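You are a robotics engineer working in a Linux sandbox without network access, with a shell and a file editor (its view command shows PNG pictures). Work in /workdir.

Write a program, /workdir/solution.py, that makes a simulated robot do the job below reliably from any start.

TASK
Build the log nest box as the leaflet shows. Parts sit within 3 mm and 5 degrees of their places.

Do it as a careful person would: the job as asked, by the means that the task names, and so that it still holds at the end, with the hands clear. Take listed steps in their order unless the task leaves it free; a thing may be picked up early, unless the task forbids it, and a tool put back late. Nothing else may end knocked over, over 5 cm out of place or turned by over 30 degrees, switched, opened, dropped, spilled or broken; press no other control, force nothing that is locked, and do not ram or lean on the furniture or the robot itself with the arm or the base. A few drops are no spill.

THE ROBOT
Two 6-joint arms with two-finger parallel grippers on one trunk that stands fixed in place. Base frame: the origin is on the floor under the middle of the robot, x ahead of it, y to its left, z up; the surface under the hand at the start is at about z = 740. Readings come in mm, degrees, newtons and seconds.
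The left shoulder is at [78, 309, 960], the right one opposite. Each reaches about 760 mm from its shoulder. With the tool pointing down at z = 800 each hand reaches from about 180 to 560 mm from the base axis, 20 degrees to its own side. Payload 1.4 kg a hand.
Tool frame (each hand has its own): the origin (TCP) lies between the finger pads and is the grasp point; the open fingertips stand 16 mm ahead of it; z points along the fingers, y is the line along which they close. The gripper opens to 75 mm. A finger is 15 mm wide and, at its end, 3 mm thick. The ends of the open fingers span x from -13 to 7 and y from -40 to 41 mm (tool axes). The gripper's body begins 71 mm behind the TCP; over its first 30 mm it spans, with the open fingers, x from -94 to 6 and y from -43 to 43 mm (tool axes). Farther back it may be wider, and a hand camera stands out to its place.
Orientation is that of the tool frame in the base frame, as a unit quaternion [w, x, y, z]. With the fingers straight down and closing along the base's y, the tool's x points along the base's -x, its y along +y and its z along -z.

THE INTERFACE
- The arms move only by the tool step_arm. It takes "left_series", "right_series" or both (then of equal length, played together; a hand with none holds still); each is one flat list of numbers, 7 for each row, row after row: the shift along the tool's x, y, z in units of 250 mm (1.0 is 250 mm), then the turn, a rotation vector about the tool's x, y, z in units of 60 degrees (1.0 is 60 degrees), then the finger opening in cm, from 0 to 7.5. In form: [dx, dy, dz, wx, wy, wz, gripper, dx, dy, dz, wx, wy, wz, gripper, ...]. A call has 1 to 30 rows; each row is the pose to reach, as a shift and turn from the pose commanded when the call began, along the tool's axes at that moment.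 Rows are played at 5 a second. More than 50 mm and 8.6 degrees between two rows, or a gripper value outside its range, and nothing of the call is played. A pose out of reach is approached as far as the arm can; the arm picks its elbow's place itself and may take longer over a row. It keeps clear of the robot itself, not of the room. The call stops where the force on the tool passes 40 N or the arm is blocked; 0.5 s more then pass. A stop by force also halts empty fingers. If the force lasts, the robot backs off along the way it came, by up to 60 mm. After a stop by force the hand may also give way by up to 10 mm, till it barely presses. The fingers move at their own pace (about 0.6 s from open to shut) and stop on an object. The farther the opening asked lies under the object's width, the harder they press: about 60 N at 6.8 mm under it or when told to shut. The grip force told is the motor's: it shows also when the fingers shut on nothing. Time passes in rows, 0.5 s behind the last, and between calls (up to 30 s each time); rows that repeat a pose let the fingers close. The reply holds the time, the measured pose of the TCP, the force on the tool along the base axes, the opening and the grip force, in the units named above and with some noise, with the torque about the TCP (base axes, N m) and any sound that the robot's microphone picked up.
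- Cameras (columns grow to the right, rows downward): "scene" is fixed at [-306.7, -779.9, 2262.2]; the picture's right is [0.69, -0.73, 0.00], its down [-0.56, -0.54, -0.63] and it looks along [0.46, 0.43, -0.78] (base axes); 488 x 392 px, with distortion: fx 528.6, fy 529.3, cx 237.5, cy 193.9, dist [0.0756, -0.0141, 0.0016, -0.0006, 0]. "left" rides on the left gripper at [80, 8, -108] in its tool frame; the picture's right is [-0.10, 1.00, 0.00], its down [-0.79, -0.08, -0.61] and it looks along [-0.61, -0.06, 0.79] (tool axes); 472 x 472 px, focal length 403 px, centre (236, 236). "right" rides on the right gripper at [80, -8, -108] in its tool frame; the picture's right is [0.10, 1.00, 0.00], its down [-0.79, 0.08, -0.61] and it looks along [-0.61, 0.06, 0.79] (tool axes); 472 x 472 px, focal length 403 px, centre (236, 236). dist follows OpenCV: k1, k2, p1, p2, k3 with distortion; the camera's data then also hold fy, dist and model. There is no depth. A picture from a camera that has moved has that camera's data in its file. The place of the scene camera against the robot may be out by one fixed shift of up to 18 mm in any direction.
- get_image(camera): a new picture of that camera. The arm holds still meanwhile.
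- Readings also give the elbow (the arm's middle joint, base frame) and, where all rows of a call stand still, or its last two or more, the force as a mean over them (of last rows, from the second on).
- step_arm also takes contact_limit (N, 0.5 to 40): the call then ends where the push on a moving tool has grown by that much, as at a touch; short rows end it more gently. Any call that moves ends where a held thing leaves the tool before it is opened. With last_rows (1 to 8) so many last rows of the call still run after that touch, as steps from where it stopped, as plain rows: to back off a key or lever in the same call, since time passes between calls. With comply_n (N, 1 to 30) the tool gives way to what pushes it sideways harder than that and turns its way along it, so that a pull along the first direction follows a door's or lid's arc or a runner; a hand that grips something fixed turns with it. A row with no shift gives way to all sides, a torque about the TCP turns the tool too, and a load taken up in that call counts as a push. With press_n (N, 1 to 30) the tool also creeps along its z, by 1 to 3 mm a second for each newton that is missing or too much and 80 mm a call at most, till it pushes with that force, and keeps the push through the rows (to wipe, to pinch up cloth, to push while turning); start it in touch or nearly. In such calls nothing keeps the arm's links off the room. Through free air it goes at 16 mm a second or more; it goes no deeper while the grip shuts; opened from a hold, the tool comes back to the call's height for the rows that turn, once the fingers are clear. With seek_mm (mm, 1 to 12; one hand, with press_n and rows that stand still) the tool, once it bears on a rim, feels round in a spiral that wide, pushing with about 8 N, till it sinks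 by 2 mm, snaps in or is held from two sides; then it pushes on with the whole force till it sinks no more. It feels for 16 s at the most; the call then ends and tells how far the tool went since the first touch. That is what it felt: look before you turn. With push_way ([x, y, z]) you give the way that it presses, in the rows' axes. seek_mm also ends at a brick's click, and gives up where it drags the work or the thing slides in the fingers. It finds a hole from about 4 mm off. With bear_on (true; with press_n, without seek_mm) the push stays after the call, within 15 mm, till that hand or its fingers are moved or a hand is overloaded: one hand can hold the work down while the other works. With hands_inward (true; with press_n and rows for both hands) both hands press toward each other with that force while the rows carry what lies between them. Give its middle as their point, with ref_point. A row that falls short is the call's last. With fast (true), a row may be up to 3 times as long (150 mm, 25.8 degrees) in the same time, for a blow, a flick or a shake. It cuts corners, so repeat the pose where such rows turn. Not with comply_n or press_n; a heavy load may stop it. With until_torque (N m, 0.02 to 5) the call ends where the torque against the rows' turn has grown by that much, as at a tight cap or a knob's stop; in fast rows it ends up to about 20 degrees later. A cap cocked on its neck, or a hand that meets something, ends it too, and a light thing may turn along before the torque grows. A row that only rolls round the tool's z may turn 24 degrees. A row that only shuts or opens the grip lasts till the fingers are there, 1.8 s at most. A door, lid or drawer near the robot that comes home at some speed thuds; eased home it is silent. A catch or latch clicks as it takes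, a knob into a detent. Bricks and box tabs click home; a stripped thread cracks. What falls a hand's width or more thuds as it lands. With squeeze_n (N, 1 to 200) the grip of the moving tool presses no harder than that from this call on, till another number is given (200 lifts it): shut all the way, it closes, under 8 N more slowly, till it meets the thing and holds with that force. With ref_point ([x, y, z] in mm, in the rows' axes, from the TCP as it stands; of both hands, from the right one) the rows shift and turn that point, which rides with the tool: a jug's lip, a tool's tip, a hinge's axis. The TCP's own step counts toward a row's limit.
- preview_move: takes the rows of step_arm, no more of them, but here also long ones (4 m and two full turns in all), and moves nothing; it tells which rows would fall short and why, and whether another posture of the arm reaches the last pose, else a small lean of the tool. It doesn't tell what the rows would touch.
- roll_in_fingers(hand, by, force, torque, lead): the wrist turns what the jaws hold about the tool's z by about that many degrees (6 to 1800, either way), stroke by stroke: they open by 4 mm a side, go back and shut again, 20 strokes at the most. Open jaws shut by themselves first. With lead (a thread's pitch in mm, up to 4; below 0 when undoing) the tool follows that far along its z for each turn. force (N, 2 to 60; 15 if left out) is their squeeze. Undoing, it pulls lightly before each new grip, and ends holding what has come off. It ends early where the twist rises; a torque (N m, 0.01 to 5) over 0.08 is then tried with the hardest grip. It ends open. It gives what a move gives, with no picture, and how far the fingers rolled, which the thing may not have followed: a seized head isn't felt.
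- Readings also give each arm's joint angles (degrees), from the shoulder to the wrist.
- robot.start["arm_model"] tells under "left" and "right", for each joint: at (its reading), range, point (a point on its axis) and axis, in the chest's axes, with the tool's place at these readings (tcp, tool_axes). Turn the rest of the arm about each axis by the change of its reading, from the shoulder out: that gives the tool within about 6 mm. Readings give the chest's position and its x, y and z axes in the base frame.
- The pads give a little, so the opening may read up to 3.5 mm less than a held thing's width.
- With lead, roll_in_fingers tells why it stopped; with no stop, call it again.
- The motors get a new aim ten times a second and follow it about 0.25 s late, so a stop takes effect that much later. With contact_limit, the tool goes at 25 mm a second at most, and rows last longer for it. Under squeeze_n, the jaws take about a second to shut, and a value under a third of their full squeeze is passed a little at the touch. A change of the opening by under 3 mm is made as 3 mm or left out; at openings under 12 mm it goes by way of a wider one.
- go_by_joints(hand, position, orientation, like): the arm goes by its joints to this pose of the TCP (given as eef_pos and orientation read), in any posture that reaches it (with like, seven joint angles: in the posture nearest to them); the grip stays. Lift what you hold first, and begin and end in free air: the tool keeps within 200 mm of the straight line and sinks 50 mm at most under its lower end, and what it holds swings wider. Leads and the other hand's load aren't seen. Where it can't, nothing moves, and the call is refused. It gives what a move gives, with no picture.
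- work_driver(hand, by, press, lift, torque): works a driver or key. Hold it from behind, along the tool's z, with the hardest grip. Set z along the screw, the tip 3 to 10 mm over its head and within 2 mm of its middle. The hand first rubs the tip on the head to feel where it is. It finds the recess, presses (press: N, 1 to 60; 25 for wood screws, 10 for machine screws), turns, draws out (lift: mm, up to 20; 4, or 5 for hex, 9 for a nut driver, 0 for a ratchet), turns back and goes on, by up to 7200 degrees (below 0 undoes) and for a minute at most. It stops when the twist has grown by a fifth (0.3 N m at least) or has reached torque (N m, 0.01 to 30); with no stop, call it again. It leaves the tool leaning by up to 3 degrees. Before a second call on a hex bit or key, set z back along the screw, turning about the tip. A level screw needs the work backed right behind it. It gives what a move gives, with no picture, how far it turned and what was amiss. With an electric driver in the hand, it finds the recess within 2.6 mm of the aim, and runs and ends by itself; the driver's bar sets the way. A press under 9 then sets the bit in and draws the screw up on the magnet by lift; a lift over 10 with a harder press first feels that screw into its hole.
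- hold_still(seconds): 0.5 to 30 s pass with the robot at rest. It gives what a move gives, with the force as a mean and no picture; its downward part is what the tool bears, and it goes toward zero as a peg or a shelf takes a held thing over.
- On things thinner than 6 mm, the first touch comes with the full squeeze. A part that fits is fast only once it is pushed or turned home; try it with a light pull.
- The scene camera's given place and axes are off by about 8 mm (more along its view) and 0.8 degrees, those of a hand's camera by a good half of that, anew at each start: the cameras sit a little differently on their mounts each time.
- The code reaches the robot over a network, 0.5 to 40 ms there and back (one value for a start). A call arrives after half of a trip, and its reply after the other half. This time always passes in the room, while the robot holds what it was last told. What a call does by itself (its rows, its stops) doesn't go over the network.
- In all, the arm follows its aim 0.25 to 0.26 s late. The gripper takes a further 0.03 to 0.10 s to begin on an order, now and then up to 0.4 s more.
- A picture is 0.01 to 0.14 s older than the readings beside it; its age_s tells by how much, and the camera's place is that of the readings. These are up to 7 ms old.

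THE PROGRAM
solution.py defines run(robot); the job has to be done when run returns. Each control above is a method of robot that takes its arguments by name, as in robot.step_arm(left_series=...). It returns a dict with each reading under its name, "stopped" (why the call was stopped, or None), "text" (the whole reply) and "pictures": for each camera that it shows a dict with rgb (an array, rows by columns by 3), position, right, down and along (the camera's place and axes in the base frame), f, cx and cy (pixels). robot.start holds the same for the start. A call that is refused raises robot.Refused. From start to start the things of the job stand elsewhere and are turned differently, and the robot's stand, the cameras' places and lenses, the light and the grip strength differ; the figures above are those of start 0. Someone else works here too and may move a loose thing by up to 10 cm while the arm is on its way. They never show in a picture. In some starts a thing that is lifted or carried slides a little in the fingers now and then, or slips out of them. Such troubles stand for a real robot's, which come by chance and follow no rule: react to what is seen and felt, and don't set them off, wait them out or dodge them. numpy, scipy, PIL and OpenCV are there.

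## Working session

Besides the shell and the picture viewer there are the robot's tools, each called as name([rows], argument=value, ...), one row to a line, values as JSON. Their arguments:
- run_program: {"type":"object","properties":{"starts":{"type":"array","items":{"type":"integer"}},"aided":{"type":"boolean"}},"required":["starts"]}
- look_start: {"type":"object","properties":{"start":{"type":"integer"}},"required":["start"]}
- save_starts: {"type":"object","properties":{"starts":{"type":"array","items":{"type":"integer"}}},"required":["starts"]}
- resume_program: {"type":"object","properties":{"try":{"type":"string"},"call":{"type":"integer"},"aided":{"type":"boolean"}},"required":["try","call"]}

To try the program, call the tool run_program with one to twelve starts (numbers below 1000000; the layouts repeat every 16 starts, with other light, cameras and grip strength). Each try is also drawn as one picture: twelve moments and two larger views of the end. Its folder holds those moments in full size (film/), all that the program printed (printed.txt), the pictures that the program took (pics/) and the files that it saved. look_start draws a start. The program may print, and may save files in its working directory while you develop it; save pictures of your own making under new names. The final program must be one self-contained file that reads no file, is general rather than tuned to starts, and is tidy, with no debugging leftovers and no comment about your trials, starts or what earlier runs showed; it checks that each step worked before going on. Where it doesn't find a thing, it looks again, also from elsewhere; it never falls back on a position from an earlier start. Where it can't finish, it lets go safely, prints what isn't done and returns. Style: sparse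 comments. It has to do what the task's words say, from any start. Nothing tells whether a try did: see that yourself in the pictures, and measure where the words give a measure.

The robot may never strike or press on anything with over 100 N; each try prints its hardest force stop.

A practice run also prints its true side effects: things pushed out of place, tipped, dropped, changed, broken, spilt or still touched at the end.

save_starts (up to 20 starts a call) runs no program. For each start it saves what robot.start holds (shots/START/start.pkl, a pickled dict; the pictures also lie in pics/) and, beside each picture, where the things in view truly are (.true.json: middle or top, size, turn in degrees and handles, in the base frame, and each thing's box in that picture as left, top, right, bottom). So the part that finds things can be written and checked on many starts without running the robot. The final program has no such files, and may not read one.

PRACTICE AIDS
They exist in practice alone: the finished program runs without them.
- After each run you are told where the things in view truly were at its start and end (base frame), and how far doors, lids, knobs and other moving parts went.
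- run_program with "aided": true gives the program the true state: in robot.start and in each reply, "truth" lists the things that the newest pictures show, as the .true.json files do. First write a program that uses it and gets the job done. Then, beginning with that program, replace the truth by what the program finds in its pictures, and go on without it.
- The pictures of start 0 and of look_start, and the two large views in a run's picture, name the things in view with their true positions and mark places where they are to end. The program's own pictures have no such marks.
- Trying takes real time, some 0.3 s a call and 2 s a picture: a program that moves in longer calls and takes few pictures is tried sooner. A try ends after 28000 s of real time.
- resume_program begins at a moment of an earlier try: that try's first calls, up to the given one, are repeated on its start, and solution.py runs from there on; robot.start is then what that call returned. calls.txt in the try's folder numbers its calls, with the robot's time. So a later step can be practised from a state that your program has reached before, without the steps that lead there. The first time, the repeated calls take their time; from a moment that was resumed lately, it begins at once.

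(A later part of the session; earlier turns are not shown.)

View /workdir/v/ends3.png

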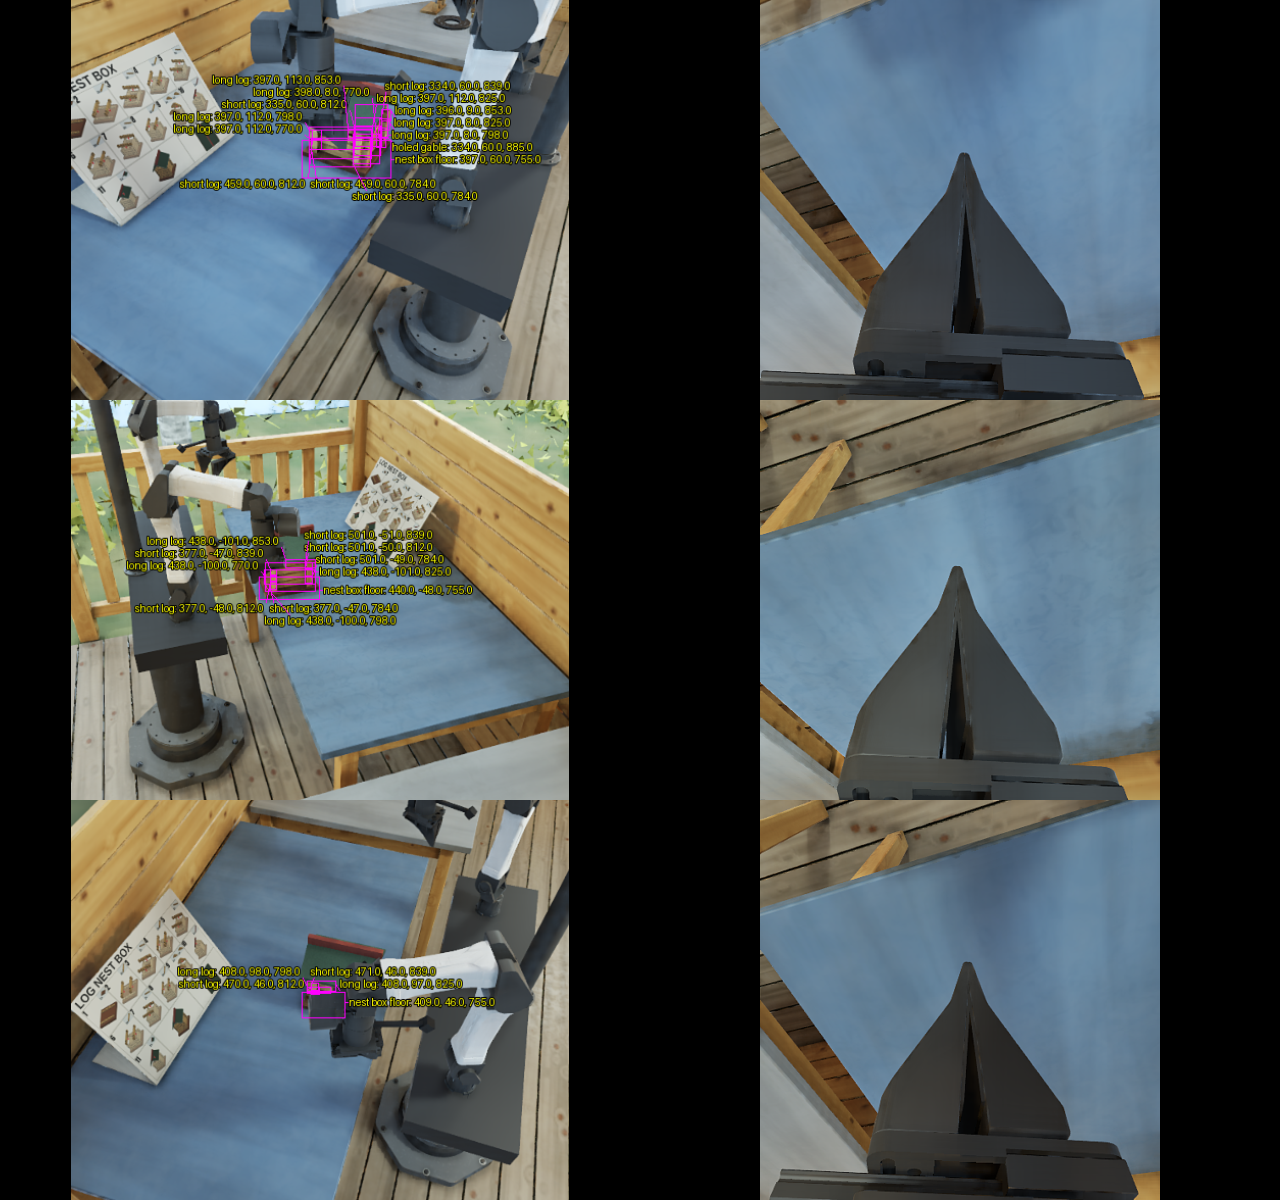

